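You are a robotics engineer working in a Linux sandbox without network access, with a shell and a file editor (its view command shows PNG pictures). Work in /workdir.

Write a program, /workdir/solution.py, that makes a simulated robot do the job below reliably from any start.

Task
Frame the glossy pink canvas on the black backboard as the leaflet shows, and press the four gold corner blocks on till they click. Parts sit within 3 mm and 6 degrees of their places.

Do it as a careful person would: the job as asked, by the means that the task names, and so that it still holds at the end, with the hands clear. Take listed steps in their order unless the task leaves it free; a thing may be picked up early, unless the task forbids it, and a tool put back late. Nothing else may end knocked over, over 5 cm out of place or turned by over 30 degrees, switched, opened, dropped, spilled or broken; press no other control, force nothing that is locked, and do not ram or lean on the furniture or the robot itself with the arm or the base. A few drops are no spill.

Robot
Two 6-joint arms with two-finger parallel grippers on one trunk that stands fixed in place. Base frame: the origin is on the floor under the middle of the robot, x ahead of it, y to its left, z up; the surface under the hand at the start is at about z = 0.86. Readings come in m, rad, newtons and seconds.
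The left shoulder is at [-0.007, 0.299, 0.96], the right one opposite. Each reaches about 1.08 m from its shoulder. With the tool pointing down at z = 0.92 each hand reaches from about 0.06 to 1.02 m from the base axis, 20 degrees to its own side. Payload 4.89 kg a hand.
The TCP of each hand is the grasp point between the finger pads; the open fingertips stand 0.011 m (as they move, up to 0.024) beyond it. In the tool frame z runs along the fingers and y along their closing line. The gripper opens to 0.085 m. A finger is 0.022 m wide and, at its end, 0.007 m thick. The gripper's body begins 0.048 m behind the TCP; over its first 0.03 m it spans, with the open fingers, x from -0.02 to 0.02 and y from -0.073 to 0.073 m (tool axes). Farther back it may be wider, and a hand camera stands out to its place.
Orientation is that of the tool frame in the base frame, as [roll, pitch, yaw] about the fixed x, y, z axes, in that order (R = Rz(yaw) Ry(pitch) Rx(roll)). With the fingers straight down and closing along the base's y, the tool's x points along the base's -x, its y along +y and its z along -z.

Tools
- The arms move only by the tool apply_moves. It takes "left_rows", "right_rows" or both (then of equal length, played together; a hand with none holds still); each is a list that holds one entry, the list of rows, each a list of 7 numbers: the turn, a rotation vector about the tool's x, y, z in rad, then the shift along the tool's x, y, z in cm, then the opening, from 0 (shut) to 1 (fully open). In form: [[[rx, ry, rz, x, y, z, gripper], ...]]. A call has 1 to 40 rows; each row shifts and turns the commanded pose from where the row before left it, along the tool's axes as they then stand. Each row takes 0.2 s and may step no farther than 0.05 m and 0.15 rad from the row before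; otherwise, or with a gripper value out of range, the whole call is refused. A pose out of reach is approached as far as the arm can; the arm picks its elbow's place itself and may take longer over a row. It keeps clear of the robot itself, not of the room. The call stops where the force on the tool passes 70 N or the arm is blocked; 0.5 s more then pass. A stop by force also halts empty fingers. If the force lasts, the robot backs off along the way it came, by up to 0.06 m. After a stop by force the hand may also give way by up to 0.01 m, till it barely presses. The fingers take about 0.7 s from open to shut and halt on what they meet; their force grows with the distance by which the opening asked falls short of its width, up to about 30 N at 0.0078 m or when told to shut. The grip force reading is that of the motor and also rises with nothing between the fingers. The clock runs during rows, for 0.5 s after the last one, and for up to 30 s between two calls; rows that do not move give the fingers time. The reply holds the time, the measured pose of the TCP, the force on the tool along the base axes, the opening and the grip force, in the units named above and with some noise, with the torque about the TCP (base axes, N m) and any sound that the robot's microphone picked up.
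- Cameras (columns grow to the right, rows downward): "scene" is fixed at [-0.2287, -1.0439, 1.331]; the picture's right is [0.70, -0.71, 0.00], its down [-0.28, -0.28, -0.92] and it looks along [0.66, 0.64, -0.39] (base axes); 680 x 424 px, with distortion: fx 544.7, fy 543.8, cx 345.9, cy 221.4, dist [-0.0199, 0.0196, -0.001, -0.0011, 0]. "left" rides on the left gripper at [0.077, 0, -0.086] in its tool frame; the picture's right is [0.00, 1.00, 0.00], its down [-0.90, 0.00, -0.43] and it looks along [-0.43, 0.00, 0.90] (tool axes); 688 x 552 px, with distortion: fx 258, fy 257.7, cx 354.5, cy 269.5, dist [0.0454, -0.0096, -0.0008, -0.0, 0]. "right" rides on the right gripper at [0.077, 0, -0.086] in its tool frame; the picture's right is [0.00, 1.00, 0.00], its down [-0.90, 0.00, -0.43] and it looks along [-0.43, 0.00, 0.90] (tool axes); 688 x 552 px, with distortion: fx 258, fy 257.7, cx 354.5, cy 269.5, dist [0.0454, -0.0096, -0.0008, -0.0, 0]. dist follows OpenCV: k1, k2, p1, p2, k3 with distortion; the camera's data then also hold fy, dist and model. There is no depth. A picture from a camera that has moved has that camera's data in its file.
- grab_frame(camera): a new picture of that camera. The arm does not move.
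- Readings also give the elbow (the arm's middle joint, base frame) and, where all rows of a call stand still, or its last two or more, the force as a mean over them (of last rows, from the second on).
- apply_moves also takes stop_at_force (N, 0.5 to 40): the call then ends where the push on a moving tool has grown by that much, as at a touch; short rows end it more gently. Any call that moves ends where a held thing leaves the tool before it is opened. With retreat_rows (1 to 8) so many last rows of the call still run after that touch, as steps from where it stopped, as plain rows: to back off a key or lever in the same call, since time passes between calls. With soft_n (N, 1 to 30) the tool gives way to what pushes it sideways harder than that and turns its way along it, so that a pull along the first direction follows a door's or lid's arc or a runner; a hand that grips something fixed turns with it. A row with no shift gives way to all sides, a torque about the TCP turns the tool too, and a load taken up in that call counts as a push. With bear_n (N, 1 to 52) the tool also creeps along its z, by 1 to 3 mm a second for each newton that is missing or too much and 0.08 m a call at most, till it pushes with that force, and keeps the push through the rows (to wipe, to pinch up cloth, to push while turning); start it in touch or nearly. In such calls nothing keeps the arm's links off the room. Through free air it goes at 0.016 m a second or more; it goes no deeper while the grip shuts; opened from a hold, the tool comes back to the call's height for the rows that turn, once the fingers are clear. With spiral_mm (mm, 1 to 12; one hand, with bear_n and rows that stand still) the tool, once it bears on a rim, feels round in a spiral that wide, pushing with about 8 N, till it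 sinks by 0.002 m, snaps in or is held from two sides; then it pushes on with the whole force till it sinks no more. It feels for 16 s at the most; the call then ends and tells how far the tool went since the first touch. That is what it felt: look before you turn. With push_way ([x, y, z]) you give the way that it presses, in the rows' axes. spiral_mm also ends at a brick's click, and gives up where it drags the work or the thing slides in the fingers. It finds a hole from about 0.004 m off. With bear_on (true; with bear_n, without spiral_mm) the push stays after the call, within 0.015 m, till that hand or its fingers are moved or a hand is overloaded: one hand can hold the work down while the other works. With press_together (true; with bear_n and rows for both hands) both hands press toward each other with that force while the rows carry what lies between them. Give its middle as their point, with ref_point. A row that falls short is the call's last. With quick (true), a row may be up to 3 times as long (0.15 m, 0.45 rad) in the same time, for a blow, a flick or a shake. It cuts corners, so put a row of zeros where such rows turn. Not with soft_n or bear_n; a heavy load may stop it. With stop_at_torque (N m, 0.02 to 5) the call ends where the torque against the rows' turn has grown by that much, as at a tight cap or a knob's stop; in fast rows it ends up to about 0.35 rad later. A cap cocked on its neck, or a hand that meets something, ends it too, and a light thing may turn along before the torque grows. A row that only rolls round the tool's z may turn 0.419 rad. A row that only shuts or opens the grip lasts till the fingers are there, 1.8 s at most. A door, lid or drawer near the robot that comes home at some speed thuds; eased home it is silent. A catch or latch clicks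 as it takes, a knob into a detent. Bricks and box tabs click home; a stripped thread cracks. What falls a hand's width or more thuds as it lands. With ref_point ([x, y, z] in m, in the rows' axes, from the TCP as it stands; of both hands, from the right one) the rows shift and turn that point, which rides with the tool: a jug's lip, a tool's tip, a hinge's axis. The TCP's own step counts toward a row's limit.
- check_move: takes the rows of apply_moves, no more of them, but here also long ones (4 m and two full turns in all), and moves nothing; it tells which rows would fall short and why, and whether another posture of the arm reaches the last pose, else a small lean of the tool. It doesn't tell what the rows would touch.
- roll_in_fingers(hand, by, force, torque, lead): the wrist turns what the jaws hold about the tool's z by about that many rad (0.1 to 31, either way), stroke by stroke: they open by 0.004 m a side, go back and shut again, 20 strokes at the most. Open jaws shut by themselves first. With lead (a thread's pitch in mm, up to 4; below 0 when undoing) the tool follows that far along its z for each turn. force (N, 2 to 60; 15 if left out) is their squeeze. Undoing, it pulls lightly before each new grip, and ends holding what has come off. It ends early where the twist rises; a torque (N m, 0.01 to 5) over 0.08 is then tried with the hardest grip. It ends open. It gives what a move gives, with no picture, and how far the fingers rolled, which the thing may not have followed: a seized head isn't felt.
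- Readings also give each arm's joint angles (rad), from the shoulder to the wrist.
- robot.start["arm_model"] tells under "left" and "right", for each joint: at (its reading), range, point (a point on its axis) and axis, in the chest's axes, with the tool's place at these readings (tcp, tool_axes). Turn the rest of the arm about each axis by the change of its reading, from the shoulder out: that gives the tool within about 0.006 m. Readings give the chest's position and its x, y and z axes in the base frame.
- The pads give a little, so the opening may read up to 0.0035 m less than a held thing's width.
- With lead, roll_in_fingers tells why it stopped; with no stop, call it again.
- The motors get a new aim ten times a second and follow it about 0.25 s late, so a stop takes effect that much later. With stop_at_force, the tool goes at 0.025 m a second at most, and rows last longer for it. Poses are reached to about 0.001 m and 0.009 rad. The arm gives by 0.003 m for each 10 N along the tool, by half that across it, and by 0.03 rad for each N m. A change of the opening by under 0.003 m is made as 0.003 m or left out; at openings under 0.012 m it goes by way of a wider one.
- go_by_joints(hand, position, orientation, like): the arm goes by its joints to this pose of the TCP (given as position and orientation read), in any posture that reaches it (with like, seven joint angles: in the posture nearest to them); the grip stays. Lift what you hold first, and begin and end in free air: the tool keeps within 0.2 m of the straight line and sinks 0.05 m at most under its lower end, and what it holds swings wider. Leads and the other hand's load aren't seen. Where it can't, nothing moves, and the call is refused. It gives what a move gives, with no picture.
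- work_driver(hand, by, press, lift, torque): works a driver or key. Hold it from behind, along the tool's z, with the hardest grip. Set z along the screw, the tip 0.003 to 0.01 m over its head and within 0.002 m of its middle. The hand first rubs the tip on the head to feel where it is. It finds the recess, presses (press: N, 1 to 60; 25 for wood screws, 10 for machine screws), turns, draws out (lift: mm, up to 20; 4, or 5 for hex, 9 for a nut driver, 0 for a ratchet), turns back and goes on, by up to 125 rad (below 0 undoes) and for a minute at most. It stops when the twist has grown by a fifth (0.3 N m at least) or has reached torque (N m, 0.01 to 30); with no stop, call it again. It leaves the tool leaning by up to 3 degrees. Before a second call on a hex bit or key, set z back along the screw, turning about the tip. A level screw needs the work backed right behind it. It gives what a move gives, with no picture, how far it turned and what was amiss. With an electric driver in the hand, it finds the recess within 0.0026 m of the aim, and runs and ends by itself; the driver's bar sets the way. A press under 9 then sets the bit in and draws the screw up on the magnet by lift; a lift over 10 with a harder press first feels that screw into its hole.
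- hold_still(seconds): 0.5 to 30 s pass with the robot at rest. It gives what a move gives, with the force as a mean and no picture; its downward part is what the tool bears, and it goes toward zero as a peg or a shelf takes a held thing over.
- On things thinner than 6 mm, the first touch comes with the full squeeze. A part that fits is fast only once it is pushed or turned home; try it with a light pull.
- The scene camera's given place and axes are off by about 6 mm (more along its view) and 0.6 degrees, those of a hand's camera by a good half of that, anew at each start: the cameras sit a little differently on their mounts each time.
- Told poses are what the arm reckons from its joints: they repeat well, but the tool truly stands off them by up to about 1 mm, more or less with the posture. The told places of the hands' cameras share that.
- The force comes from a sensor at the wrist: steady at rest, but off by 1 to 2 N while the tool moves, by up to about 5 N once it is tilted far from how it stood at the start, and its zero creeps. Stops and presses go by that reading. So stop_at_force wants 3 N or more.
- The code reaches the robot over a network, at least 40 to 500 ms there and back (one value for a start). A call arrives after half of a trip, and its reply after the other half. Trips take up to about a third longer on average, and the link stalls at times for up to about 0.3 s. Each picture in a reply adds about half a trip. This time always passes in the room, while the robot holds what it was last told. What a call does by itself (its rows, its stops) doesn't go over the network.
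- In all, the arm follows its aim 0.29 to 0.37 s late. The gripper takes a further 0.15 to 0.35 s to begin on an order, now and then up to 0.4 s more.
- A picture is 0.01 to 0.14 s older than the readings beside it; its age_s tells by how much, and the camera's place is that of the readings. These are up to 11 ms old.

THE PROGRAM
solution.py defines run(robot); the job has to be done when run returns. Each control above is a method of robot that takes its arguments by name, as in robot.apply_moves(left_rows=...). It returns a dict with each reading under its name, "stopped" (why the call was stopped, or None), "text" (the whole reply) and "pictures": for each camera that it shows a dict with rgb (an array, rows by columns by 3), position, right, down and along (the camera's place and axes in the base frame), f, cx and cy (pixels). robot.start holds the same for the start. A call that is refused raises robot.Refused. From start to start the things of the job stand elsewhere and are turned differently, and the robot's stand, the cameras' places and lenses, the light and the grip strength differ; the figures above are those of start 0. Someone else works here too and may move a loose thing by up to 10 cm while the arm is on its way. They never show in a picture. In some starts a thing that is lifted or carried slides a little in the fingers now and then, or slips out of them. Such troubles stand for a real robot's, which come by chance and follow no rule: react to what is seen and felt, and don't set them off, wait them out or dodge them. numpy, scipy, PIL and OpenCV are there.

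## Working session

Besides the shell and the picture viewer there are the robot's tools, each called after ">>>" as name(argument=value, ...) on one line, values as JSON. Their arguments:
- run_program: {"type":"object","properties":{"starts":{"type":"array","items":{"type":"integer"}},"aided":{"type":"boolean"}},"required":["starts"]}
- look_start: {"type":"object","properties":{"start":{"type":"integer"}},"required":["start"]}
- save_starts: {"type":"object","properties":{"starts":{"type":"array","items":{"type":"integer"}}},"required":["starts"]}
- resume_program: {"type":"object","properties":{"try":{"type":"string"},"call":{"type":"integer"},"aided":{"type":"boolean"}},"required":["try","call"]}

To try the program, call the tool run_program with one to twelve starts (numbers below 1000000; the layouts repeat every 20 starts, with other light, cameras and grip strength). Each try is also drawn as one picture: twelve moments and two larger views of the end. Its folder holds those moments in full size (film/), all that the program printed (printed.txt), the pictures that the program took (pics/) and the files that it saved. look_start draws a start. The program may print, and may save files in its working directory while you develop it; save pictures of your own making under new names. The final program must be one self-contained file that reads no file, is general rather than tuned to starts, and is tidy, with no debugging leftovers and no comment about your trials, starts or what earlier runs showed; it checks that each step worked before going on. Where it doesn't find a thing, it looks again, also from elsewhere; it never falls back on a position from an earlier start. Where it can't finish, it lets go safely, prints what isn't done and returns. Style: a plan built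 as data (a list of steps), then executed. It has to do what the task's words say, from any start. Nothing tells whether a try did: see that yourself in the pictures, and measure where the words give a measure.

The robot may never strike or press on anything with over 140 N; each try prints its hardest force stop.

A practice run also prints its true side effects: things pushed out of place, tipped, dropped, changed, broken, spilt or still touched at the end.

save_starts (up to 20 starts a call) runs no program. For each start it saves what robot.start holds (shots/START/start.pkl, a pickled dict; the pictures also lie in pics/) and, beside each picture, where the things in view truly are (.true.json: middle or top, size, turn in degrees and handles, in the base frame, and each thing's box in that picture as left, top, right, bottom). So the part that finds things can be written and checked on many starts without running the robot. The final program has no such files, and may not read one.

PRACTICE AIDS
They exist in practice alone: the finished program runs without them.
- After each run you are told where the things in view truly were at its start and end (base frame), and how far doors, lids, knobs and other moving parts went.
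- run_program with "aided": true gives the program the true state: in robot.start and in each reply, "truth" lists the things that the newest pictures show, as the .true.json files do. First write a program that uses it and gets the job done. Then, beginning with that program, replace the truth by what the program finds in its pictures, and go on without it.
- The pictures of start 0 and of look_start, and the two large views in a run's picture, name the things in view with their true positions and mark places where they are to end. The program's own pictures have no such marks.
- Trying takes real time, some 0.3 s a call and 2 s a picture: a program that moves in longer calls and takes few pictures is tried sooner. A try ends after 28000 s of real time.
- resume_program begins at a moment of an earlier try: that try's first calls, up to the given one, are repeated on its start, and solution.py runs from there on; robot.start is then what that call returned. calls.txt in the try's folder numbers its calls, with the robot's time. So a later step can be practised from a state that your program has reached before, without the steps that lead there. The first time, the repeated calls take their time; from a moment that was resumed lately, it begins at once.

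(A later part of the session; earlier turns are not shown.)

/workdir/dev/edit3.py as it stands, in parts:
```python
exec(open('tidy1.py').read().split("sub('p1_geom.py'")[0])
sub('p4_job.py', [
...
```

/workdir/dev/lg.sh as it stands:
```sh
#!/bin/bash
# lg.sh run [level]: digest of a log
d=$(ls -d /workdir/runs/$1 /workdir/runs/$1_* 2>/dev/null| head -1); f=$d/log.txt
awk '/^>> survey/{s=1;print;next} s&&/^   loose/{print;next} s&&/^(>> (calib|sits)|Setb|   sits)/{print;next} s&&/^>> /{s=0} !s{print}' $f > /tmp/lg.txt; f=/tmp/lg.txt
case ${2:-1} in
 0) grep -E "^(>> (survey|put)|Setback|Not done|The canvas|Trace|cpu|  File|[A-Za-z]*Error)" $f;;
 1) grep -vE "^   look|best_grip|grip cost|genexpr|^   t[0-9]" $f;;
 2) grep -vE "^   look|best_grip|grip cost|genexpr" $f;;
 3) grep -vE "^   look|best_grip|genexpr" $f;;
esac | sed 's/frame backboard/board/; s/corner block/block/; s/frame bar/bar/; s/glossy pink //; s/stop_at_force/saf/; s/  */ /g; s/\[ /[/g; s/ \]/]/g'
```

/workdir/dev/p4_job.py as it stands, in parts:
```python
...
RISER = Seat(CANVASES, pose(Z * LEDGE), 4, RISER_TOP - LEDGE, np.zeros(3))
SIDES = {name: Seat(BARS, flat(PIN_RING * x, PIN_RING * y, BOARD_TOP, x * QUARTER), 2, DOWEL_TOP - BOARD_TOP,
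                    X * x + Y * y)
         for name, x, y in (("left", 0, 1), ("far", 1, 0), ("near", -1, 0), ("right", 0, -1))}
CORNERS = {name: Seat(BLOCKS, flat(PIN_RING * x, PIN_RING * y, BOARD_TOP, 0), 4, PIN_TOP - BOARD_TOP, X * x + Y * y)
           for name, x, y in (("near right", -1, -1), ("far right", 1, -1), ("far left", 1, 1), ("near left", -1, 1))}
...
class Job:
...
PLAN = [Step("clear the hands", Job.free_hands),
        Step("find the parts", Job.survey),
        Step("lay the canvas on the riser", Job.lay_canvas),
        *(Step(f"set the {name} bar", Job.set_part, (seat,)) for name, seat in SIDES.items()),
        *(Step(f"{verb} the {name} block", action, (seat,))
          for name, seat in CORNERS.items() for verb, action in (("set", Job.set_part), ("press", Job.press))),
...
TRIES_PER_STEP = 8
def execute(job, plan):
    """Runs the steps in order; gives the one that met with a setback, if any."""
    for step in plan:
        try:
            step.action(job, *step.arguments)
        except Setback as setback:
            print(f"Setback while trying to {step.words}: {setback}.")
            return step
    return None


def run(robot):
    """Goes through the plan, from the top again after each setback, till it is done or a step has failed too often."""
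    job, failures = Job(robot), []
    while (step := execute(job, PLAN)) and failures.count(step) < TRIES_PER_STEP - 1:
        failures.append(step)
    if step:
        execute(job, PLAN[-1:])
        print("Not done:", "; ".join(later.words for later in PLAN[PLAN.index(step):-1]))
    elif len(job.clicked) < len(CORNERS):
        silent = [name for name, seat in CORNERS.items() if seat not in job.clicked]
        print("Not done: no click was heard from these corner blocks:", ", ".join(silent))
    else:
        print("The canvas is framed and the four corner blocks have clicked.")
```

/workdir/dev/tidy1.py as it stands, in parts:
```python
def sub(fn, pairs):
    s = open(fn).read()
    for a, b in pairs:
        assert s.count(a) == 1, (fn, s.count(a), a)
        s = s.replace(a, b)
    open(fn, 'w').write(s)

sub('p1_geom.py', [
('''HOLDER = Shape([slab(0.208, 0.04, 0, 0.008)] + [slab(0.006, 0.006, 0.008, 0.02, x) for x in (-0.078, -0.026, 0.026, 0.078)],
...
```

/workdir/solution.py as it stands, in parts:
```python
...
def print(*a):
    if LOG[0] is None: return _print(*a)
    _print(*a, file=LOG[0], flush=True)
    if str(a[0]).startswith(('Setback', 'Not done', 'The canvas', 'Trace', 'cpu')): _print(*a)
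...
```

>>> run_program(starts=[40,43,47,52,54,58], aided=true)

```text
start 40: the program ran to its end; ended at 1562 s after 767 calls; force stops 0; side effects: none; picture: runs/026_start40/film.png
truly, at the start (base frame, m): frame backboard middle [0.393, -0.162, 0.876], turned -90.0 degrees; glossy pink canvas middle [0.388, 0.034, 0.899], turned -89.0 degrees; frame bar middle [0.406, -0.305, 0.883], turned 0.0 degrees; frame bar middle [0.395, -0.351, 0.883], turned -3.0 degrees; frame bar middle [0.401, -0.39, 0.883], turned 0.0 degrees; frame bar middle [0.443, -0.447, 0.883], turned -12.0 degrees; corner block middle [0.555, 0.118, 0.877], turned -15.0 degrees; corner block middle [0.537, 0.275, 0.873], turned 98.0 degrees; corner block middle [0.342, 0.2, 0.873], turned -116.0 degrees; corner block middle [0.654, -0.038, 0.873], turned -141.0 degrees; painting block middle [0.388, 0.034, 0.875], turned -89.0 degrees; brush case lid middle [0.686, -0.497, 0.898], turned to -0.0 degrees (shut 0.0, open 105.0); corner block holder middle [0.517, 0.09, 0.87], turned -90.0 degrees; stir stick middle [0.598, 0.177, 0.937], turned -35.0 degrees; brush case middle [0.692, -0.496, 0.874], turned 109.0 degrees; stir stick middle [0.604, 0.226, 0.937], turned -157.0 degrees
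truly, at the end (base frame, m): frame backboard middle [0.455, -0.166, 0.876], turned -90.0 degrees; glossy pink canvas middle [0.455, -0.166, 0.892], turned -90.0 degrees; frame bar middle [0.455, -0.075, 0.892], turned 0.0 degrees; frame bar middle [0.546, -0.166, 0.892], turned -90.0 degrees; frame bar middle [0.364, -0.167, 0.892], turned 90.0 degrees; frame bar middle [0.455, -0.257, 0.892], turned -180.0 degrees; corner block middle [0.546, -0.257, 0.898], turned 179.0 degrees; corner block middle [0.364, -0.075, 0.898], turned 90.0 degrees; corner block middle [0.364, -0.257, 0.898], turned 90.0 degrees; corner block middle [0.546, -0.075, 0.898], turned -179.0 degrees; alcohol spray bottle trigger middle [0.62, 0.341, 1.04], turned to -0.0 degrees (shut 0.0, open 20.0); alcohol spray bottle middle [0.61, 0.37, 0.972], turned 110.0 degrees; framing leaflet middle [0.425, -0.73, 0.993], turned -105.0 degrees; stir stick middle [0.604, 0.226, 0.937], turned -157.0 degrees; stir stick middle [0.598, 0.177, 0.937], turned -35.0 degrees; stir stick middle [0.643, 0.197, 0.937], turned 82.0 degrees
truly, parts that move: brush case lid turns from 0 (shut) to 105 (open) degrees: -0 at the start, -0 to -0 on the way, -0 at the end; alcohol spray bottle trigger turns from 0 (shut) to 20 (open) degrees: -0 at the start, -0 to -0 on the way, -0 at the end; heat gun switch slides from 0 (shut) to 12 (open) mm: 0 at the start, 0 to 0 on the way, 0 at the end
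Setback while trying to lay the canvas on the riser: the backboard is not where it was.
Setback while trying to set the left bar: TEST DROP at [ 0.41 -0.31  0.96].
Setback while trying to set the far bar: TEST DROP at [ 0.4  -0.35  0.96].
Setback while trying to set the near bar: TEST DROP at [ 0.36 -0.17  0.99].
Setback while trying to set the right bar: TEST DROP at [ 0.46 -0.26  0.99].
Setback while trying to set the right bar: TEST DROP at [ 0.42 -0.18  0.98].
The canvas is framed and the four corner blocks have clicked.
cpu 248 calls 767 looks 259

start 43: the program ran to its end; ended at 1429 s after 833 calls; force stops 0; side effects: none; picture: runs/026_start43/film.png
truly, at the start (base frame, m): frame backboard middle [0.459, -0.148, 0.876], turned -87.0 degrees; glossy pink canvas middle [0.426, 0.057, 0.899], turned -88.0 degrees; frame bar middle [0.477, -0.294, 0.883], turned -5.0 degrees; frame bar middle [0.465, -0.343, 0.883], turned 2.0 degrees; frame bar middle [0.468, -0.389, 0.883], turned 6.0 degrees; frame bar middle [0.484, -0.446, 0.883], turned 4.0 degrees; corner block middle [0.62, -0.01, 0.873], turned 42.0 degrees; corner block middle [0.452, 0.167, 0.873], turned -29.0 degrees; corner block middle [0.594, -0.09, 0.873], turned 164.0 degrees; corner block middle [0.622, -0.223, 0.873], turned 89.0 degrees; stir stick middle [0.648, 0.177, 0.937], turned -35.0 degrees; corner block holder middle [0.567, 0.09, 0.87], turned -90.0 degrees; stir stick middle [0.654, 0.226, 0.937], turned -157.0 degrees; stir stick middle [0.693, 0.197, 0.937], turned 82.0 degrees; dust pick middle [0.655, 0.03, 0.865], turned 94.0 degrees; painting block middle [0.426, 0.057, 0.875], turned -88.0 degrees
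truly, at the end (base frame, m): frame backboard middle [0.462, -0.146, 0.876], turned -87.0 degrees; glossy pink canvas middle [0.461, -0.147, 0.892], turned -87.0 degrees; frame bar middle [0.553, -0.142, 0.892], turned -87.0 degrees; frame bar middle [0.467, -0.237, 0.892], turned -177.0 degrees; frame bar middle [0.457, -0.055, 0.892], turned 4.0 degrees; frame bar middle [0.371, -0.151, 0.892], turned -87.0 degrees; corner block middle [0.548, -0.05, 0.898], turned -176.0 degrees; corner block middle [0.376, -0.242, 0.898], turned -177.0 degrees; corner block middle [0.366, -0.061, 0.898], turned -86.0 degrees; corner block middle [0.558, -0.232, 0.898], turned 3.0 degrees; framing leaflet middle [0.478, -0.732, 0.993], turned -104.0 degrees; stir stick middle [0.654, 0.226, 0.937], turned -157.0 degrees; stir stick middle [0.648, 0.177, 0.937], turned -35.0 degrees
truly, parts that move: alcohol spray bottle trigger turns from 0 (shut) to 20 (open) degrees: -0 at the start, -0 to -0 on the way, -0 at the end; brush case lid turns from 0 (shut) to 105 (open) degrees: -0 at the start, -0 to -0 on the way, -0 at the end; heat gun switch slides from 0 (shut) to 12 (open) mm: 0 at the start, 0 to 0 on the way, 0 at the end
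Setback while trying to set the far bar: TEST DROP at [ 0.56 -0.15  1.  ].
Setback while trying to set the far bar: TEST DROP at [ 0.55 -0.15  0.94].
Setback while trying to set the right bar: TEST DROP at [0.5  0.38 0.95].
Setback while trying to set the near right block: TEST DROP at [ 0.37 -0.25  1.01].
Setback while trying to set the far right block: TEST DROP at [ 0.63 -0.21  0.94].
Setback while trying to set the near left block: the corner block does not sit in its place.
The canvas is framed and the four corner blocks have clicked.
cpu 246 calls 833 looks 278

start 47: the program ran to its end; ended at 1498 s after 756 calls; force stops 0; side effects: none; picture: runs/026_start47/film.png
truly, at the start (base frame, m): frame backboard middle [0.447, -0.002, 0.876], turned -89.0 degrees; glossy pink canvas middle [0.413, 0.231, 0.899], turned -97.0 degrees; frame bar middle [0.437, -0.155, 0.883], turned 0.0 degrees; frame bar middle [0.455, -0.195, 0.883], turned 0.0 degrees; frame bar middle [0.436, -0.244, 0.883], turned 5.0 degrees; frame bar middle [0.482, -0.296, 0.883], turned -5.0 degrees; corner block middle [0.415, 0.386, 0.873], turned 176.0 degrees; corner block middle [0.591, 0.433, 0.873], turned 51.0 degrees; corner block middle [0.682, 0.051, 0.873], turned -124.0 degrees; corner block middle [0.642, -0.051, 0.873], turned -170.0 degrees; stir stick middle [0.648, 0.327, 0.937], turned -35.0 degrees; stir stick middle [0.693, 0.347, 0.937], turned 82.0 degrees; stir stick middle [0.654, 0.376, 0.937], turned -157.0 degrees; stick pot middle [0.665, 0.35, 0.895], turned 90.0 degrees; alcohol spray bottle trigger middle [0.67, 0.491, 1.04], turned to -0.0 degrees (shut 0.0, open 20.0); dust pick middle [0.655, 0.18, 0.865], turned 94.0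 degrees
truly, at the end (base frame, m): frame backboard middle [0.447, -0.002, 0.876], turned -89.0 degrees; glossy pink canvas middle [0.447, -0.002, 0.892], turned -89.0 degrees; frame bar middle [0.448, -0.093, 0.892], turned -179.0 degrees; frame bar middle [0.538, -0.001, 0.892], turned -90.0 degrees; frame bar middle [0.446, 0.089, 0.892], turned 0.0 degrees; frame bar middle [0.356, -0.003, 0.892], turned -90.0 degrees; corner block middle [0.357, -0.094, 0.898], turned 90.0 degrees; corner block middle [0.355, 0.088, 0.898], turned 90.0 degrees; corner block middle [0.539, -0.092, 0.898], turned 1.0 degrees; corner block middle [0.537, 0.09, 0.898], turned -88.0 degrees; framing leaflet middle [0.47, -0.554, 0.993], turned -103.0 degrees; alcohol spray bottle trigger middle [0.67, 0.491, 1.04], turned to -0.0 degrees (shut 0.0, open 20.0); painting block middle [0.413, 0.231, 0.875], turned -97.0 degrees; stir stick middle [0.654, 0.376, 0.937], turned -157.0 degrees; alcohol spray bottle middle [0.66, 0.52, 0.972], turned 110.0 degrees; corner block holder middle [0.567, 0.24, 0.87], turned -90.0 degrees
truly, parts that move: alcohol spray bottle trigger turns from 0 (shut) to 20 (open) degrees: -0 at the start, -0 to -0 on the way, -0 at the end; brush case lid turns from 0 (shut) to 105 (open) degrees: -0 at the start, -0 to -0 on the way, -0 at the end; heat gun switch slides from 0 (shut) to 12 (open) mm: 0 at the start, 0 to 0 on the way, 0 at the end
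Setback while trying to set the left bar: TEST DROP at [ 0.44 -0.2   0.99].
Setback while trying to set the far bar: TEST DROP at [ 0.46 -0.13  0.99].
Setback while trying to set the far right block: TEST DROP at [0.52 0.15 0.97].
Setback while trying to set the far right block: TEST DROP at [ 0.54 -0.05  1.  ].
Setback while trying to set the far right block: TEST DROP at [0.51 0.03 0.98].
Setback while trying to set the near left block: the corner block has slipped out.
Setback while trying to clear the hands: stopped in row 1 (left hand): the held thing left the tool; the commanded pose is now the measured one.
The canvas is framed and the four corner blocks have clicked.
cpu 234 calls 756 looks 261

start 52: the program ran to its end; ended at 1338 s after 740 calls; force stops 0; side effects: none; picture: runs/026_start52/film.png
truly, at the start (base frame, m): frame backboard middle [0.477, -0.099, 0.876], turned -83.0 degrees; glossy pink canvas middle [0.391, 0.123, 0.899], turned -86.0 degrees; frame bar middle [0.442, -0.249, 0.883], turned -3.0 degrees; frame bar middle [0.438, -0.303, 0.883], turned -6.0 degrees; frame bar middle [0.422, -0.363, 0.883], turned 9.0 degrees; frame bar middle [0.481, -0.423, 0.883], turned -4.0 degrees; corner block middle [0.394, 0.254, 0.873], turned 178.0 degrees; corner block middle [0.51, 0.369, 0.873], turned 114.0 degrees; corner block middle [0.557, 0.156, 0.88], turned 172.0 degrees; corner block middle [0.643, -0.162, 0.873], turned -113.0 degrees; stir stick middle [0.648, 0.227, 0.937], turned -35.0 degrees; corner block holder middle [0.567, 0.14, 0.87], turned -90.0 degrees; stir stick middle [0.654, 0.276, 0.937], turned -157.0 degrees; stir stick middle [0.693, 0.247, 0.937], turned 82.0 degrees; dust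 pick middle [0.655, 0.08, 0.865], turned 94.0 degrees; painting block middle [0.391, 0.123, 0.875], turned -86.0 degrees
truly, at the end (base frame, m): frame backboard middle [0.478, -0.099, 0.876], turned -83.0 degrees; glossy pink canvas middle [0.477, -0.098, 0.892], turned -83.0 degrees; frame bar middle [0.388, -0.11, 0.892], turned -83.0 degrees; frame bar middle [0.568, -0.087, 0.892], turned -82.0 degrees; frame bar middle [0.466, -0.008, 0.892], turned 7.0 degrees; frame bar middle [0.489, -0.189, 0.892], turned 7.0 degrees; corner block middle [0.399, -0.2, 0.898], turned 8.0 degrees; corner block middle [0.556, 0.003, 0.898], turned 7.0 degrees; corner block middle [0.579, -0.178, 0.898], turned -173.0 degrees; corner block middle [0.376, -0.02, 0.898], turned -82.0 degrees; alcohol spray bottle trigger middle [0.67, 0.391, 1.04], turned to -0.0 degrees (shut 0.0, open 20.0); framing leaflet middle [0.478, -0.683, 0.993], turned -104.0 degrees; alcohol spray bottle middle [0.66, 0.42, 0.972], turned 110.0 degrees; stir stick middle [0.654, 0.276, 0.937], turned -157.0 degrees; stir stick middle [0.648, 0.227, 0.937], turned -35.0 degrees; painting block middle [0.391, 0.123, 0.875], turned -86.0 degrees
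truly, parts that move: alcohol spray bottle trigger turns from 0 (shut) to 20 (open) degrees: -0 at the start, -0 to -0 on the way, -0 at the end; brush case lid turns from 0 (shut) to 105 (open) degrees: -0 at the start, -0 to -0 on the way, -0 at the end; heat gun switch slides from 0 (shut) to 12 (open) mm: 0 at the start, 0 to 0 on the way, 0 at the end
Setback while trying to set the near right block: TEST DROP at [0.41 0.29 0.97].
Setback while trying to set the far right block: TEST DROP at [0.5  0.37 0.97].
Setback while trying to set the far right block: TEST DROP at [0.47 0.26 1.01].
Setback while trying to set the far right block: TEST DROP at [ 0.58 -0.18  1.01].
Setback while trying to set the far left block: TEST DROP at [ 0.63 -0.14  0.98].
Setback while trying to set the near left block: something is in the way at the corner block.
The canvas is framed and the four corner blocks have clicked.
cpu 214 calls 740 looks 256

start 54: the program ran to its end; ended at 1247 s after 769 calls; force stops 0; side effects: none; picture: runs/026_start54/film.png
truly, at the start (base frame, m): frame backboard middle [0.361, 0.012, 0.876], turned -91.0 degrees; glossy pink canvas middle [0.338, 0.215, 0.899], turned -90.0 degrees; frame bar middle [0.368, -0.148, 0.883], turned 1.0 degrees; frame bar middle [0.384, -0.195, 0.883], turned 6.0 degrees; frame bar middle [0.34, -0.25, 0.883], turned -5.0 degrees; frame bar middle [0.378, -0.296, 0.883], turned -5.0 degrees; corner block middle [0.367, 0.315, 0.873], turned -110.0 degrees; corner block middle [0.508, 0.193, 0.877], turned 23.0 degrees; corner block middle [0.34, 0.456, 0.873], turned 154.0 degrees; corner block middle [0.509, 0.012, 0.873], turned -117.0 degrees; alcohol spray bottle trigger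 middle [0.57, 0.491, 1.04], turned to -0.0 degrees (shut 0.0, open 20.0); stir stick middle [0.548, 0.327, 0.937], turned -35.0 degrees; stir stick middle [0.554, 0.376, 0.937], turned -157.0 degrees; stir stick middle [0.593, 0.347, 0.937], turned 82.0 degrees; stick pot middle [0.565, 0.35, 0.895], turned 90.0 degrees; alcohol spray bottle middle [0.56, 0.52, 0.972], turned 110.0 degrees
truly, at the end (base frame, m): frame backboard middle [0.361, 0.011, 0.876], turned -91.0 degrees; glossy pink canvas middle [0.36, 0.011, 0.892], turned -91.0 degrees; frame bar middle [0.359, -0.08, 0.892], turned 179.0 degrees; frame bar middle [0.362, 0.102, 0.892], turned -1.0 degrees; frame bar middle [0.452, 0.009, 0.892], turned 89.0 degrees; frame bar middle [0.27, 0.012, 0.892], turned 89.0 degrees; corner block middle [0.269, -0.079, 0.898], turned 89.0 degrees; corner block middle [0.451, -0.081, 0.898], turned 179.0 degrees; corner block middle [0.453, 0.1, 0.898], turned -91.0 degrees; corner block middle [0.271, 0.103, 0.898], turned 89.0 degrees; alcohol spray bottle trigger middle [0.57, 0.491, 1.04], turned to -0.0 degrees (shut 0.0, open 20.0); framing leaflet middle [0.381, -0.565, 0.993], turned -103.0 degrees; stir stick middle [0.554, 0.376, 0.937], turned -157.0 degrees; stir stick middle [0.548, 0.327, 0.937], turned -35.0 degrees; alcohol spray bottle middle [0.56, 0.52, 0.972], turned 110.0 degrees; stir stick middle [0.593, 0.347, 0.937], turned 82.0 degrees
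truly, parts that move: alcohol spray bottle trigger turns from 0 (shut) to 20 (open) degrees: -0 at the start, -0 to -0 on the way, -0 at the end; brush case lid turns from 0 (shut) to 105 (open) degrees: -0 at the start, -0 to -0 on the way, -0 at the end; heat gun switch slides from 0 (shut) to 12 (open) mm: 0 at the start, 0 to 0 on the way, 0 at the end
Setback while trying to set the left bar: TEST DROP at [0.37 0.01 0.99].
Setback while trying to set the left bar: TEST DROP at [0.37 0.01 0.98].
Setback while trying to set the far bar: TEST DROP at [ 0.37 -0.15  0.94].
Setback while trying to set the far bar: TEST DROP at [ 0.37 -0.15  0.99].
Setback while trying to set the far bar: TEST DROP at [ 0.39 -0.12  0.99].
Setback while trying to set the near left block: the corner block does not sit in the fingers as it should.
The canvas is framed and the four corner blocks have clicked.
cpu 226 calls 769 looks 257

start 58: the program ran to its end; ended at 1302 s after 709 calls; force stops 0; side effects: none; picture: runs/026_start58/film.png
truly, at the start (base frame, m): frame backboard middle [0.38, 0.007, 0.876], turned -94.0 degrees; glossy pink canvas middle [0.352, 0.222, 0.899], turned -89.0 degrees; frame bar middle [0.414, -0.148, 0.883], turned -8.0 degrees; frame bar middle [0.355, -0.195, 0.883], turned 0.0 degrees; frame bar middle [0.36, -0.249, 0.883], turned 6.0 degrees; frame bar middle [0.371, -0.301, 0.883], turned 0.0 degrees; corner block middle [0.483, 0.269, 0.881], turned -95.0 degrees; corner block middle [0.611, 0.123, 0.873], turned -133.0 degrees; corner block middle [0.345, 0.403, 0.873], turned 94.0 degrees; corner block middle [0.421, 0.419, 0.873], turned 99.0 degrees; alcohol spray bottle trigger middle [0.57, 0.491, 1.04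], turned to -0.0 degrees (shut 0.0, open 20.0); stir stick middle [0.554, 0.376, 0.937], turned -157.0 degrees; stir stick middle [0.593, 0.347, 0.937], turned 82.0 degrees; stir stick middle [0.548, 0.327, 0.937], turned -35.0 degrees; alcohol spray bottle middle [0.56, 0.52, 0.972], turned 110.0 degrees; stick pot middle [0.565, 0.35, 0.895], turned 90.0 degrees
truly, at the end (base frame, m): frame backboard middle [0.381, 0.008, 0.876], turned -94.0 degrees; glossy pink canvas middle [0.38, 0.008, 0.892], turned -94.0 degrees; frame bar middle [0.29, 0.013, 0.892], turned 86.0 degrees; frame bar middle [0.472, 0.002, 0.892], turned 87.0 degrees; frame bar middle [0.387, 0.098, 0.892], turned 176.0 degrees; frame bar middle [0.375, -0.083, 0.892], turned -4.0 degrees; corner block middle [0.296, 0.104, 0.898], turned 86.0 degrees; corner block middle [0.466, -0.089, 0.898], turned -93.0 degrees; corner block middle [0.477, 0.093, 0.898], turned -4.0 degrees; corner block middle [0.284, -0.077, 0.898], turned 86.0 degrees; alcohol spray bottle trigger middle [0.57, 0.491, 1.04], turned to -0.0 degrees (shut 0.0, open 20.0); framing leaflet middle [0.392, -0.549, 0.993], turned -99.0 degrees; stir stick middle [0.554, 0.376, 0.937], turned -157.0 degrees; stir stick middle [0.548, 0.327, 0.937], turned -35.0 degrees; alcohol spray bottle middle [0.56, 0.52, 0.972], turned 110.0 degrees; stir stick middle [0.593, 0.347, 0.937], turned 82.0 degrees
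truly, parts that move: alcohol spray bottle trigger turns from 0 (shut) to 20 (open) degrees: -0 at the start, -0 to -0 on the way, -0 at the end; brush case lid turns from 0 (shut) to 105 (open) degrees: -0 at the start, -0 to -0 on the way, -0 at the end; heat gun switch slides from 0 (shut) to 12 (open) mm: 0 at the start, 0 to 0 on the way, 0 at the end
Setback while trying to set the left bar: TEST DROP at [ 0.38 -0.08  0.99].
Setback while trying to set the near bar: TEST DROP at [ 0.32 -0.02  0.99].
Setback while trying to set the near right block: TEST DROP at [0.42 0.43 0.95].
Setback while trying to set the far right block: TEST DROP at [0.48 0.19 0.97].
Setback while trying to set the near left block: TEST DROP at [0.36 0.29 0.96].
The canvas is framed and the four corner blocks have clicked.
cpu 217 calls 709 looks 232
```

```bash
cd /workdir/dev; for r in "43:does not sit in its place" "47:has slipped out" "54:does not sit in the fingers"; do s=${r%%:*}; echo "== $s"; ./lg.sh 026_start$s 2 | grep -B9 -A7 "^Setback.*${r#*:}" | cut -c1-175; done
```

```text
== 43
 F sight_board board [252] 0.84 n235 [462.4 -147. 860.3] rpy[-0. 0. 3.4] err [0.4 -1. 0.3] T -87.0 0
 sink True
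 t1309 c766 l [365.1 -60.5 940.5] e[-0.1 0. 0.] F[-0.2, 0.3, -0.2] op 40.8
 t1310 c767 l [364.9 -60.1 980.1] e[0.1 -0. -0.4] F[-0.3, 0.2, -0.7] op 40.8
>> sits [-91. 91. 8.5] rpy[0. 0. 0.] t1310 call 768
 L sits block [253] 0.73 n77 [367.6 -61.1 868.7] rpy[0.1 -0.4 3.7] moved 1.5 0.5 err [1.4 -0.1 -1.8] T -86.0 0
 F sight_board board [253] 0.79 n337 [461.7 -146.8 860.8] rpy[0.4 0.2 3.7] err [-0.2 -0.9 0.8] T -87.0 0
 L sight_board board [253] 0.79 n336 [461.5 -146.7 861.] rpy[0.5 0.2 3.8] moved 0.3 0.2 err [-0.4 -0.8 1.] T -87.0 0
 sits False
Setback while trying to set the near left block: the block does not sit in its place.
>> free_hands t1310 call 768
 t1313 c769 l [363.7 -59.2 1030.] e[-0.8 0.4 -0.1] F[0.1, 0.0, -0.8] op 40.8
 t1317 c771 l [359.6 418.9 1180.1] e[-0.4 -1.1 0.1] F[-0.2, -0.2, -0.1] op 40.8
>> survey t1317 call 771
>> sits [-91. 91. 8.5] rpy[0. 0. 0.] t1367 call 810
 sits True
 loose holder [567.1 89.1 860.3] rpy[-0.1 -0.2 89.8] err [0.1 -1. 0.3] T -90.0 0
== 47
 t1269 c644 l [558.3 415.7 981.4] e[-0.1 -0.2 0.5] F[2.5, -2.1, -0.2] op 35.2
 L located block [225] 0.84 n103 [608.9 453.5 869.8] rpy[15.9 83.1 -113.6] moved 0.7 3.2 err [-0.2 -1.3 0.1] T 51.0 84
 t1272 c647 l [572.3 427.5 931.1] e[0.1 0.5 -0.3] F[2.1, -2.2, 0.0] op 35.2
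 L located block [225, 226] 0.85 n203 [608.9 453.7 869.8] rpy[12.7 83.4 -116.6] moved 0.4 0.5 err [-0.1 -1.2 0.] T 51.0 84
 t1275 c649 l [575.3 428.1 922.2] e[-0.1 -0. 0.4] F[2.2, -2.4, 0.0] op 35.2
 t1278 c650 l [584.7 431. 893.3] e[-0.2 -0.1 -0.2] F[1.8, -2.1, -0.1] op 35.2 saf
 t1280 c651 l [584.5 430.9 893.8] e[-0.2 -0.1 0.5] F[1.8, -2.2, 2.2] op 20.5
 t1282 c652 l [585. 431.4 904.1] e[0.1 0.3 -1.4] F[2.9, -2.3, -0.7] op 19.8
 t1283 c653 l [575.5 428.3 932.1] e[0. -0.2 -0.3] F[2.7, -2.6, -1.1] op 11.5
Setback while trying to set the near left block: the block has slipped out.
>> free_hands t1283 call 654
Setback while trying to clear the hands: stopped in row 1 (left hand): the held thing left the tool; the commanded pose is now the measured one.
>> free_hands t1285 call 655
 t1287 c656 l [559.8 423.7 979.7] e[-0.3 0.4 -0.3] F[2.6, -2.1, -1.0] op 0.0
 t1291 c658 l [359.9 418.9 1180.5] e[-0.1 -1.1 0.5] F[1.1, -1.4, -0.7] op 0.0
>> survey t1291 call 658
 loose block [606.4 464.8 871.3] rpy[-10.8 84.5 -91.4] err [0.1 -1.2 1.] T 99.0 84
== 54
 L regard block [221] 0.49 n63 [498.5 -20.6 909.9] rpy[50.3 76.6 114.2] moved 0.7 0.3 err [-0.8 -0.5 1.1] T -109.0 83
>> hand_over left t1051 call 650
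>> meeting left t1051 call 650
 meeting [360. 272.7 937.6] rpy[-0.1 45.3 -90.1] [-0. -1. -0.] [0. 0. 0.046] 0.4s
 t1061 c654 l [362.7 274.6 967.] e[2.3 0.8 -1.4] F[0.0, 1.8, 3.9] op 21.6
 L regard block [222] 0.54 n72 [363.4 272.2 936.5] rpy[0. 46.2 -90.3] moved 1.6 1.0 err [1.3 -1.4 0.2] T 77.0 47
 t1067 c658 r [363.4 149.8 1052.8] e[0.8 -0.3 -0.8] F[1.2, -0.4, -0.2] op 46.0
 t1069 c659 r [362.6 197.2 1008.8] e[-0.3 0.2 0.2] F[0.6, 0.2, 0.1] op 46.0
 L regard block [224, 223] 0.43 n153 [363.4 276. 936.5] rpy[-0.4 46.9 -90.6] moved 4.0 0.8 err [1.4 2.2 -0.1] T 77.0 47
Setback while trying to set the near left block: the block does not sit in the fingers as it should.
>> free_hands t1069 call 661
 t1072 c662 r [362.3 161.5 1043.3] e[-0.2 0.3 -0.2] F[0.8, 0.6, -0.8] op 46.0
 t1077 c665 r [359.5 -420.5 1180.8] e[-0.5 -0.5 0.8] F[-0.9, -0.7, 0.6] op 46.0
>> put_down left t1077 call 665
 t1082 c667 l [359.2 320.2 970.7] e[-1.1 0.2 0.2] F[1.1, 0.1, 1.2] op 21.6
 t1088 c668 l [361.5 320.3 897.6] e[1.2 0.3 3.1] F[1.4, 0.1, 2.8] op 19.9 saf stopped in row 26
 t1089 c669 l [361.6 320.3 897.7] e[0.1 0. 0.1] F[1.3, 0.1, 2.0] op 36.3
```

```bash
cd /workdir/dev; ./build.sh p4_job.py; cd ..; wc -l solution.py; awk 'length>120' solution.py | wc -l; grep -nE "open\(|pickle|truth|TEST|debug|import os|time\." solution.py; grep -n "print(" solution.py; grep -nE "^\s*#|  # " solution.py; python3 -m pyflakes solution.py 2>&1 | head; cat dev/p2_vision.py; sed -n 1,60p dev/p2b_find.py
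```

```text
1653 solution.py
0
1636:            print(f"Setback while trying to {step.words}: {setback}.")
1648:        print("Not done:", "; ".join(later.words for later in PLAN[PLAN.index(step):-1]))
1651:        print("Not done: no click was heard from these corner blocks:", ", ".join(silent))
1653:        print("The canvas is framed and the four corner blocks have clicked.")
29:# ---------------------------------------------------------------- poses
107:# ---------------------------------------------------------------- shapes
208:# ---------------------------------------------------------------- pictures
427:# ---------------------------------------------------------------- finding things
578:# ---------------------------------------------------------------- arms
714:# ---------------------------------------------------------------- parts, holds and seats
837:CRUISE = TABLE + 0.072  # the least height at which anything is carried across the table
838:TAKING_SPARE = 0.016  # how much wider than a part the fingers open to take it over
839:EMPTY = 0.012  # shut fingers that stand closer than this hold nothing
840:GIVE = 0.0003  # how far the arm yields for each newton
841:EASY_GRIP = 22  # the cost of a grip above which a lying part counts as hemmed in
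844:# Doubts about a pose, and how far it may have slid, along and about its own axes.
851:# The shares of its edges that make a thing seen, and the merits that make a find plain or likely.
917:# ---------------------------------------------------------------- the job
933:    # ------------------------------------------------------------ knowing the table
1103:    # ------------------------------------------------------------ moving among things
1152:    # ------------------------------------------------------------ the canvas
1202:    # ------------------------------------------------------------ picking up
1387:    # ------------------------------------------------------------ setting in
1500:    # ------------------------------------------------------------ clearing the hands
1610:# ---------------------------------------------------------------- the plan
python3.13: No module named pyflakes


# ---------------------------------------------------------------- pictures

MOUNT_DOUBT = (0.004, 0.004, 0.004, 0.006, 0.006, 0.006)


class View:
    """A picture of a hand's camera, with the grippers that may stand in it."""

    def __init__(self, picture, hand, arms):
        self.hand, self.mount, self.table_tone = hand, arms.mount[hand], arms.table_tone[hand]
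        self.image = cv2.GaussianBlur(picture["rgb"].astype(np.float32), (0, 0), 0.8)
        self.told = pose(picture["position"], np.array([picture["right"], picture["down"], picture["along"]]).T)
        self.bias = arms.bias[hand]
        self.focal = np.array([picture["f"], picture.get("fy", picture["f"])])
        self.middle = np.array([picture["cx"], picture["cy"]])
        self.dist = np.array(picture.get("dist", np.zeros(5)))
        self.tool = arms.pose(hand)
        self.grippers = [(gripper_shape(arms.opening(h)), arms.pose(h)) for h in HANDS]
        self.grain = max(1.0, float(np.median(norm(self.image[:, 2:] - self.image[:, :-2]))) / 2)

    def tones(self, points=None):
        """Logarithms of brightness, green over red and blue over red, less the table's; all over or at points."""
        logs = np.log((self.image if points is None else self.sample(self.project(points)[None])[0]) + 4)
        logs[..., 1:] -= logs[..., :1]
        return logs - self.table_tone

    @cached_property
    def unblocked(self):
        """Which pixels look past the grippers."""
        rows, columns = self.image.shape[:2]
        pixels = np.stack(np.meshgrid(np.arange(1.5, columns, 4), np.arange(1.5, rows, 4)), -1)
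        rays = np.dstack([(pixels - self.middle) / self.focal, np.ones(pixels.shape[:2])]).reshape(-1, 3)
        free = self.unhidden(carry(self.camera(), rays * 0.25), margin=0.002)
        return cv2.resize(free.reshape(pixels.shape[:2]).astype(np.float32), (columns, rows))

    def camera(self, mount=None):
        return shifted(nudged(self.told, self.mount if mount is None else mount), self.bias)

    def project(self, points, mount=None):
        seen = carry(inverse(self.camera(mount)), points)
        depth = np.maximum(seen[..., 2], 1e-3)
        x, y = np.clip(seen[..., 0] / depth, -2, 2), np.clip(seen[..., 1] / depth, -2, 2)
        k1, k2, p1, p2, k3 = self.dist
        r = x * x + y * y
        bend = 1 + r * (k1 + r * (k2 + r * k3))
        return np.stack([x * bend + 2 * p1 * x * y + p2 * (r + 2 * x * x),
                         y * bend + 2 * p2 * x * y + p1 * (r + 2 * y * y)], -1) * self.focal + self.middle

    def inside(self, pixels, border=4):
        return ((pixels > border) & (pixels < np.array(self.image.shape[1::-1]) - 1 - border)).all(-1)

    def sample(self, pixels, image=None):
        """The picture's values at an array of pixels of shape (rows, columns, 2)."""
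        return cv2.remap(self.image if image is None else image, pixels.astype(np.float32), None,
                         cv2.INTER_LINEAR, borderMode=cv2.BORDER_REPLICATE)

    def unhidden(self, points, others=(), margin=0.0012):
        eye, free = self.camera()[:3, 3], np.ones(len(points), bool)
        for shape, frame in [*self.grippers, *others]:
            back = inverse(frame)
            free &= ~shape.hides(carry(back, points), carry(back, eye), margin)
        return free

    def in_sight(self, points, others=()):
        return self.inside(self.project(points)) & self.unhidden(points, others)

    def edges(self, shape, frame, others=()):
        """The shape's visible edge points: their numbers, pixels, and normals in the picture."""
        eye = carry(inverse(frame), self.camera()[:3, 3])
        sight = eye - shape.points
        facing = np.einsum("nkj,nj->nk", shape.faces, sight) / norm(sight)[:, None]
        breadth = facing * shape.widths / norm(sight)[:, None] * self.focal[0]
        outline = facing.min(1) < 0
        clear = (facing.max(1) > 0) & (outline | (breadth.min(1) > 3))
        index = np.flatnonzero(clear & ~shape.hides(shape.points, eye, -1e-4))
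        index = index[self.in_sight(carry(frame, shape.points[index]), others)]
        pixels = self.project(carry(frame, shape.points[index]))
        run = self.project(carry(frame, shape.points[index] + 1e-3 * shape.along[index])) - pixels
        keep = norm(run) > 0.2 * self.focal[0] * 1e-3 / norm(sight[index])
        return index[keep], pixels[keep], run[keep, ::-1] * (-1, 1) / norm(run[keep])[:, None]

    def seek(self, pixels, normals, reach):
        """The strongest nearby edge across each normal: its offset in pixels and how surely it is one."""
        if not len(pixels):
            return np.zeros(0), np.zeros(0)
        steps = np.arange(-reach - 1, reach + 1.01, 0.5)
        line = pixels[:, None] + normals[:, None] * steps[:, None]
        side = normals[:, None, ::-1] * (-1.5, 1.5)
        before, after = self.sample(line - side), self.sample(line + side)
        profile = (before + self.sample(line) + after) / 3
        slope, steps = norm(profile[:, 2:] - profile[:, :-2]), steps[2:-2]
        left, middle, right = slope[:, :-2], slope[:, 1:-1], slope[:, 2:]
        askew = norm(after - before)[:, 2:-2] / 3 / np.maximum(middle, 1e-3)
        sure = ramp(middle / self.grain, 1.5, 3.5) * ramp(askew, 0.5, 0.2) * (middle >= np.maximum(left, right))
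        best = np.arange(len(pixels)), (sure * np.sqrt(middle) * np.exp(-0.5 * (steps / reach) ** 2)).argmax(1)
        fine = (left[best] - right[best]) / np.minimum(left[best] - 2 * middle[best] + right[best], -1e-6) / 4
        return steps[best[1]] + np.clip(fine, -0.5, 0.5), sure[best]


class Match(NamedTuple):
    """A fitted pose, the share of its edge points that the pictures bear out, and their number."""
    pose: np.ndarray
    share: float
    points: int

    @property
    def support(self):
        return self.points * (self.share - 0.33)


def fit(views, parts, start, spread, others=(), reaches=(8, 6, 4, 3, 2, 2), mount=None):
    """Moves a frame till the edges of its parts lie on the pictures' edges.

    parts lists (shape, pose in the frame); spread is the doubt about the frame along and about its own axes.
    With a mount, that of the views' camera is fitted too, in place.
    """
    spread = np.array([*spread, *(MOUNT_DOUBT if mount is not None else ())], float)
    state = np.zeros(len(spread))
    if mount is not None:
        state[6:] = mount
    for reach in reaches:
        frame, found = nudged(start, state[:6]), []
        for view in views:
            points, aims, normals, weights = [], [], [], []
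            for k, (shape, seat) in enumerate(parts):
                rest = [(s, frame @ p) for n, (s, p) in enumerate(parts) if n != k]
                index, pixels, normal = view.edges(shape, frame @ seat, [*others, *rest])
                offset, sure = view.seek(pixels, normal, reach)
                points.append(carry(seat, shape.points[index]))
                aims.append(pixels + normal * offset[:, None])
                normals.append(normal)
                weights.append(sure)
            found.append([np.concatenate(item) for item in (points, aims, normals, weights)])
        weight = np.concatenate([item[3] for item in found])
        if len(weight) < 12:
            return Match(start, 0.0, 12)

        def misses(s):
            moved, camera = nudged(start, s[:6]), s[6:] if mount is not None else None
            return np.concatenate([((view.project(carry(moved, p), camera) - aim) * n).sum(1)
                                   for view, (p, aim, n, _) in zip(views, found)])

        miss = misses(state)
        slopes = np.array([(misses(state + step) - miss) * 1e3 for step in np.diag(spread * 1e-3)]).T
        step = np.zeros(len(state))
        for _ in range(6):
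            trust = weight / (1 + ((miss + slopes @ step) / (reach / 4)) ** 2) * min(1.0, (2 / reach) ** 2)
            step = -np.linalg.solve(slopes.T @ (slopes * trust[:, None]) + np.eye(len(state)),
                                    slopes.T @ (miss * trust) + state / spread)
        state += step * spread
        if mount is not None:
            mount[:] = state[6:]
    return Match(nudged(start, state[:6]), np.mean(weight * np.exp(-0.5 * (miss + slopes @ step) ** 2)), len(weight))


def edge_field(tones, faint):
    """The edges of a picture of tones, as complex numbers at twice the angle of their normals; 1 long when strong."""
    slope = (np.gradient(tones, axis=0) + 1j * np.gradient(tones, axis=1)) * np.float32((1, 1.5, 0.6))
    edge = (slope ** 2).sum(-1) / ((abs(slope) ** 2).sum(-1) + faint ** 2)
    return np.dstack([edge.real, edge.imag]).astype(np.float32)


def search(views, parts, pivot, wide, tint=None):
    """The likeliest poses within wide of the pivot: many guesses, of which the best climb on by edges and tint."""
    random = np.random.default_rng(0)
    points, along, faces = map(np.concatenate, zip(*[(carry(seat, shape.points), shape.along @ seat[:3, :3].T,
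                                                      shape.faces @ seat[:3, :3].T) for shape, seat in parts]))
    chosen = np.linspace(0, len(points) - 1, 90).astype(int)
    points, along, faces = points[chosen], along[chosen], faces[chosen]

    def layers(view):
        tones = view.tones()
        tinted = tint(tones) if tint else np.zeros_like(view.unblocked)
        return cv2.GaussianBlur(np.dstack([edge_field(tones, 0.03), tinted, view.unblocked]), (0, 0), 1.5)

    def placed(changes):
        return carry(pivot, changes[:, :3]), pivot[:3, :3] @ Rotation.from_euler("xyz", changes[:, 3:]).as_matrix()

    def worth(changes):
        places, axes = placed(changes)
        world, heading = places[:, None] + points @ axes.transpose(0, 2, 1), along @ axes.transpose(0, 2, 1)
        total = -300 * np.maximum(TABLE - 0.002 - world[..., 2].min(1), 0)
        for view, field in zip(views, fields):
            eyes = np.einsum("nji,nj->ni", axes, view.camera()[:3, 3] - places)
            facing = (np.einsum("pkj,nj->npk", faces, eyes) > np.einsum("pkj,pj->pk", faces, points)).any(2)
            pixels = view.project(world)
            run = (view.project(world + 1e-3 * heading) - pixels) @ (1j, 1)
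            seen = view.sample(pixels, field)
            response = -((seen[..., :2] @ (1, -1j)) * (run / np.maximum(abs(run), 1e-6)) ** 2).real
            middle = pixels.mean(1, keepdims=True)
            tinted = view.sample(middle + 0.8 * (pixels - middle), field)[..., 2]
            visible = seen[..., 3] * view.inside(pixels)
            total += ((facing * (response - 0.1) + 0.4 * tinted) * visible).mean(1) / len(views)
        return total

    fields = [layers(view) for view in views]
    guesses = random.uniform(-1, 1, (3000, 6)) * wide
    guesses = guesses[np.argsort(worth(guesses))[-40:]]
    for spread in (0.2, 0.14, 0.1, 0.07, 0.05, 0.03):
        broods = guesses[:, None] + random.normal(0, spread, (30, 6)) * wide * (np.arange(30) > 0)[:, None]
        guesses = broods[np.arange(len(broods)), worth(broods.reshape(-1, 6)).reshape(len(broods), -1).argmax(1)]
    return [pose(*pair) for pair in zip(*placed(guesses[np.argsort(worth(guesses))[-8:]]))]


def locate(views, parts, frame, pivot, doubt, others=(), wide=None, tint=None, enough=0.9):
    """Fits a frame whose doubt is given in the pivot's axes; short of enough share, it also tries poses within wide."""
    offset = inverse(pivot) @ frame
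    parts = [(shape, offset @ seat) for shape, seat in parts]
    best = fit(views, parts, pivot, doubt, others)
    if wide is not None and best.share < enough:
        rivals = [fit(views, parts, start, np.maximum(doubt, np.array(wide) / 10), others, reaches=(5, 4, 3, 2, 2))
                  for start in search(views, parts, pivot, wide, tint)]
        points = np.concatenate([carry(seat, shape.points) for shape, seat in parts])
        better = [rival for rival in rivals
                  if rival.share > best.share + 0.06 and carry(rival.pose, points)[:, 2].min() > TABLE - 0.004]
        best = max([best, *better], key=lambda match: match.support)
    return Match(best.pose @ offset, best.share * min(1, best.points / 50), best.points)


# ---------------------------------------------------------------- finding things

WORKTOP = np.array([[0.2, -0.66], [0.92, 0.66]])
CELL = 0.002


def gold(tones):
    glare = ramp(tones[..., 0], 0, 0.08) * ramp(tones[..., 1], 0.05, 0.12) * ramp(tones[..., 2], 0.8, 0.6)
    return np.maximum(ramp(tones[..., 2], -0.05, -0.4) * ramp(tones[..., 1], -0.45, -0.3), glare)


def brown(tones):
    return ramp(tones[..., 1], -0.02, -0.08) * ramp(tones[..., 1], -0.45, -0.3) * ramp(tones[..., 2], 0.6, 0.4)


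def pink(tones):
    return ramp(tones[..., 2], 0.15, 0.4) * ramp(tones[..., 0], -0.9, -0.6)


def black(tones):
    return ramp(tones[..., 0], -0.4, -0.8)


def pale(tones):
    return ramp(tones[..., 2], 0.1, 0.3) * ramp(tones[..., 2], 0.7, 0.55) * ramp(tones[..., 0], -0.6, -0.3)


def grid(area, step, *heights):
    axes = [np.arange(low, high, step) for low, high in np.transpose(area)]
    return np.stack(np.meshgrid(*axes, *heights, indexing="ij"), -1).astype(np.float32)


def learn_table_tone(views):
    """Takes the commonest yellow on the worktop as the table's, for the camera of these views."""
    views[0].table_tone[:] = 0
    points = grid(((0.4, -0.5), (0.75, 0.5)), 0.012, [TABLE]).reshape(-1, 3)
    tones = np.concatenate([view.tones(points)[view.in_sight(points)] for view in views])
    tones = tones[tones[:, 2] - tones[:, 1] < -0.35]
    alike = norm((tones[:, None, 1:] - tones[::len(tones) // 100 + 1, 1:]) / (0.03, 0.1)) < 1
    views[0].table_tone[:] = np.median(tones[alike[:, alike.sum(0).argmax()]], 0)


def plan_view(views, area, height, tint):
    """The pictures laid over each other on a level plane: the edges by their direction, and the tint."""
    points = grid(area, CELL, [height])[:, :, 0]
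    total, weights = 0, 0.05
    for view in views:
        pixels, sight = view.project(points), view.camera()[:3, 3] - points
        weight = view.sample(pixels, view.unblocked) * view.inside(pixels) * (sight[..., 2] / norm(sight)) ** 3
        tones = view.sample(pixels, view.tones())
        total, weights = total + weight[..., None] * np.dstack([edge_field(tones, 0.05), tint(tones)]), weights + weight
    return (total / weights[..., None]).astype(np.float32)


def stencil(shape, rest, level, yaw):
    """What a plan view shows of the shape's section just under that level."""
    half = round(norm(carry(rest, shape.points)[:, :2]).max() / CELL) + 6
    points = grid(np.outer((-half, half + 0.5), (CELL, CELL)), CELL, [level - 0.004])[:, :, 0]
```

```bash
cd /workdir/dev; cat > /tmp/ed.py <<'EOF'
exec(open('tidy1.py').read().split("sub('p1_geom.py'")[0])
s=open('p4_job.py').read(); i=s.index('def run(robot):')
s=s[:i]+'''def shortfalls(job):
    """What the frame still lacks, in words."""
    seats = {"canvas": RISER, **{f"{name} bar": seat for name, seat in SIDES.items()},
             **{f"{name} block": seat for name, seat in CORNERS.items()}}
    return [*(f"the {name} is not in its place" for name, seat in seats.items() if seat not in job.filled),
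            *(f"the {name} block has not clicked" for name, seat in CORNERS.items() if seat not in job.clicked)]


def run(robot):
    """Goes through the plan, from the top again after each setback, till it is done or a step has failed too often."""
    job, failures = Job(robot), []
    while (step := execute(job, PLAN)) and failures.count(step) < TRIES_PER_STEP - 1:
        failures.append(step)
    undone = shortfalls(job)
    if step:
        execute(job, PLAN[-1:])
        undone.append(f"gave up trying to {step.words}")
    if undone:
        print(f"Not done: {'; '.join(undone)}.")
    else:
        print("The canvas is framed and the four corner blocks have clicked.")
'''
open('p4_job.py','w').write(s)
sub('p4_job.py', [('''        except Setback as setback:
            print(f"Setback''','''        except (Setback, ValueError) as setback:
            print(f"Setback''')])
EOF
python3 /tmp/ed.py; ./build.sh p4_job.py; awk 'length>120' ../solution.py | wc -l; tail -58 ../solution.py; mkdir -p v7; cp p*.py ../solution.py v7/
```

```text
0
        """Takes the hands apart and then up."""
        arms, apart = self.arms, self.frame[:3, 1] * (0.006 + max(self.squeeze, 0) / 2)
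        arms.move_both({hand: shifted(arms.pose(hand), apart * side) for hand, side in SIDE.items()}, step=0.01)
        arms.move_both({hand: shifted(arms.pose(hand), Z * 0.07) for hand in HANDS}, step=0.01)


# ---------------------------------------------------------------- the plan

class Step(NamedTuple):
    """A step of the plan; one whose work is done already does nothing."""
    words: str
    action: Callable
    arguments: tuple = ()


PLAN = [Step("clear the hands", Job.free_hands),
        Step("find the parts", Job.survey),
        Step("lay the canvas on the riser", Job.lay_canvas),
        *(Step(f"set the {name} bar", Job.set_part, (seat,)) for name, seat in SIDES.items()),
        *(Step(f"{verb} the {name} block", action, (seat,))
          for name, seat in CORNERS.items() for verb, action in (("set", Job.set_part), ("press", Job.press))),
        Step("check the frame", Job.inspect),
        Step("take the hands away", Job.free_hands)]
TRIES_PER_STEP = 8


def execute(job, plan):
    """Runs the steps in order; gives the one that met with a setback, if any."""
    for step in plan:
        try:
            step.action(job, *step.arguments)
        except (Setback, ValueError) as setback:
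            print(f"Setback while trying to {step.words}: {setback}.")
            return step
    return None


def shortfalls(job):
    """What the frame still lacks, in words."""
    seats = {"canvas": RISER, **{f"{name} bar": seat for name, seat in SIDES.items()},
             **{f"{name} block": seat for name, seat in CORNERS.items()}}
    return [*(f"the {name} is not in its place" for name, seat in seats.items() if seat not in job.filled),
            *(f"the {name} block has not clicked" for name, seat in CORNERS.items() if seat not in job.clicked)]


def run(robot):
    """Goes through the plan, from the top again after each setback, till it is done or a step has failed too often."""
    job, failures = Job(robot), []
    while (step := execute(job, PLAN)) and failures.count(step) < TRIES_PER_STEP - 1:
        failures.append(step)
    undone = shortfalls(job)
    if step:
        execute(job, PLAN[-1:])
        undone.append(f"gave up trying to {step.words}")
    if undone:
        print(f"Not done: {'; '.join(undone)}.")
    else:
        print("The canvas is framed and the four corner blocks have clicked.")
```

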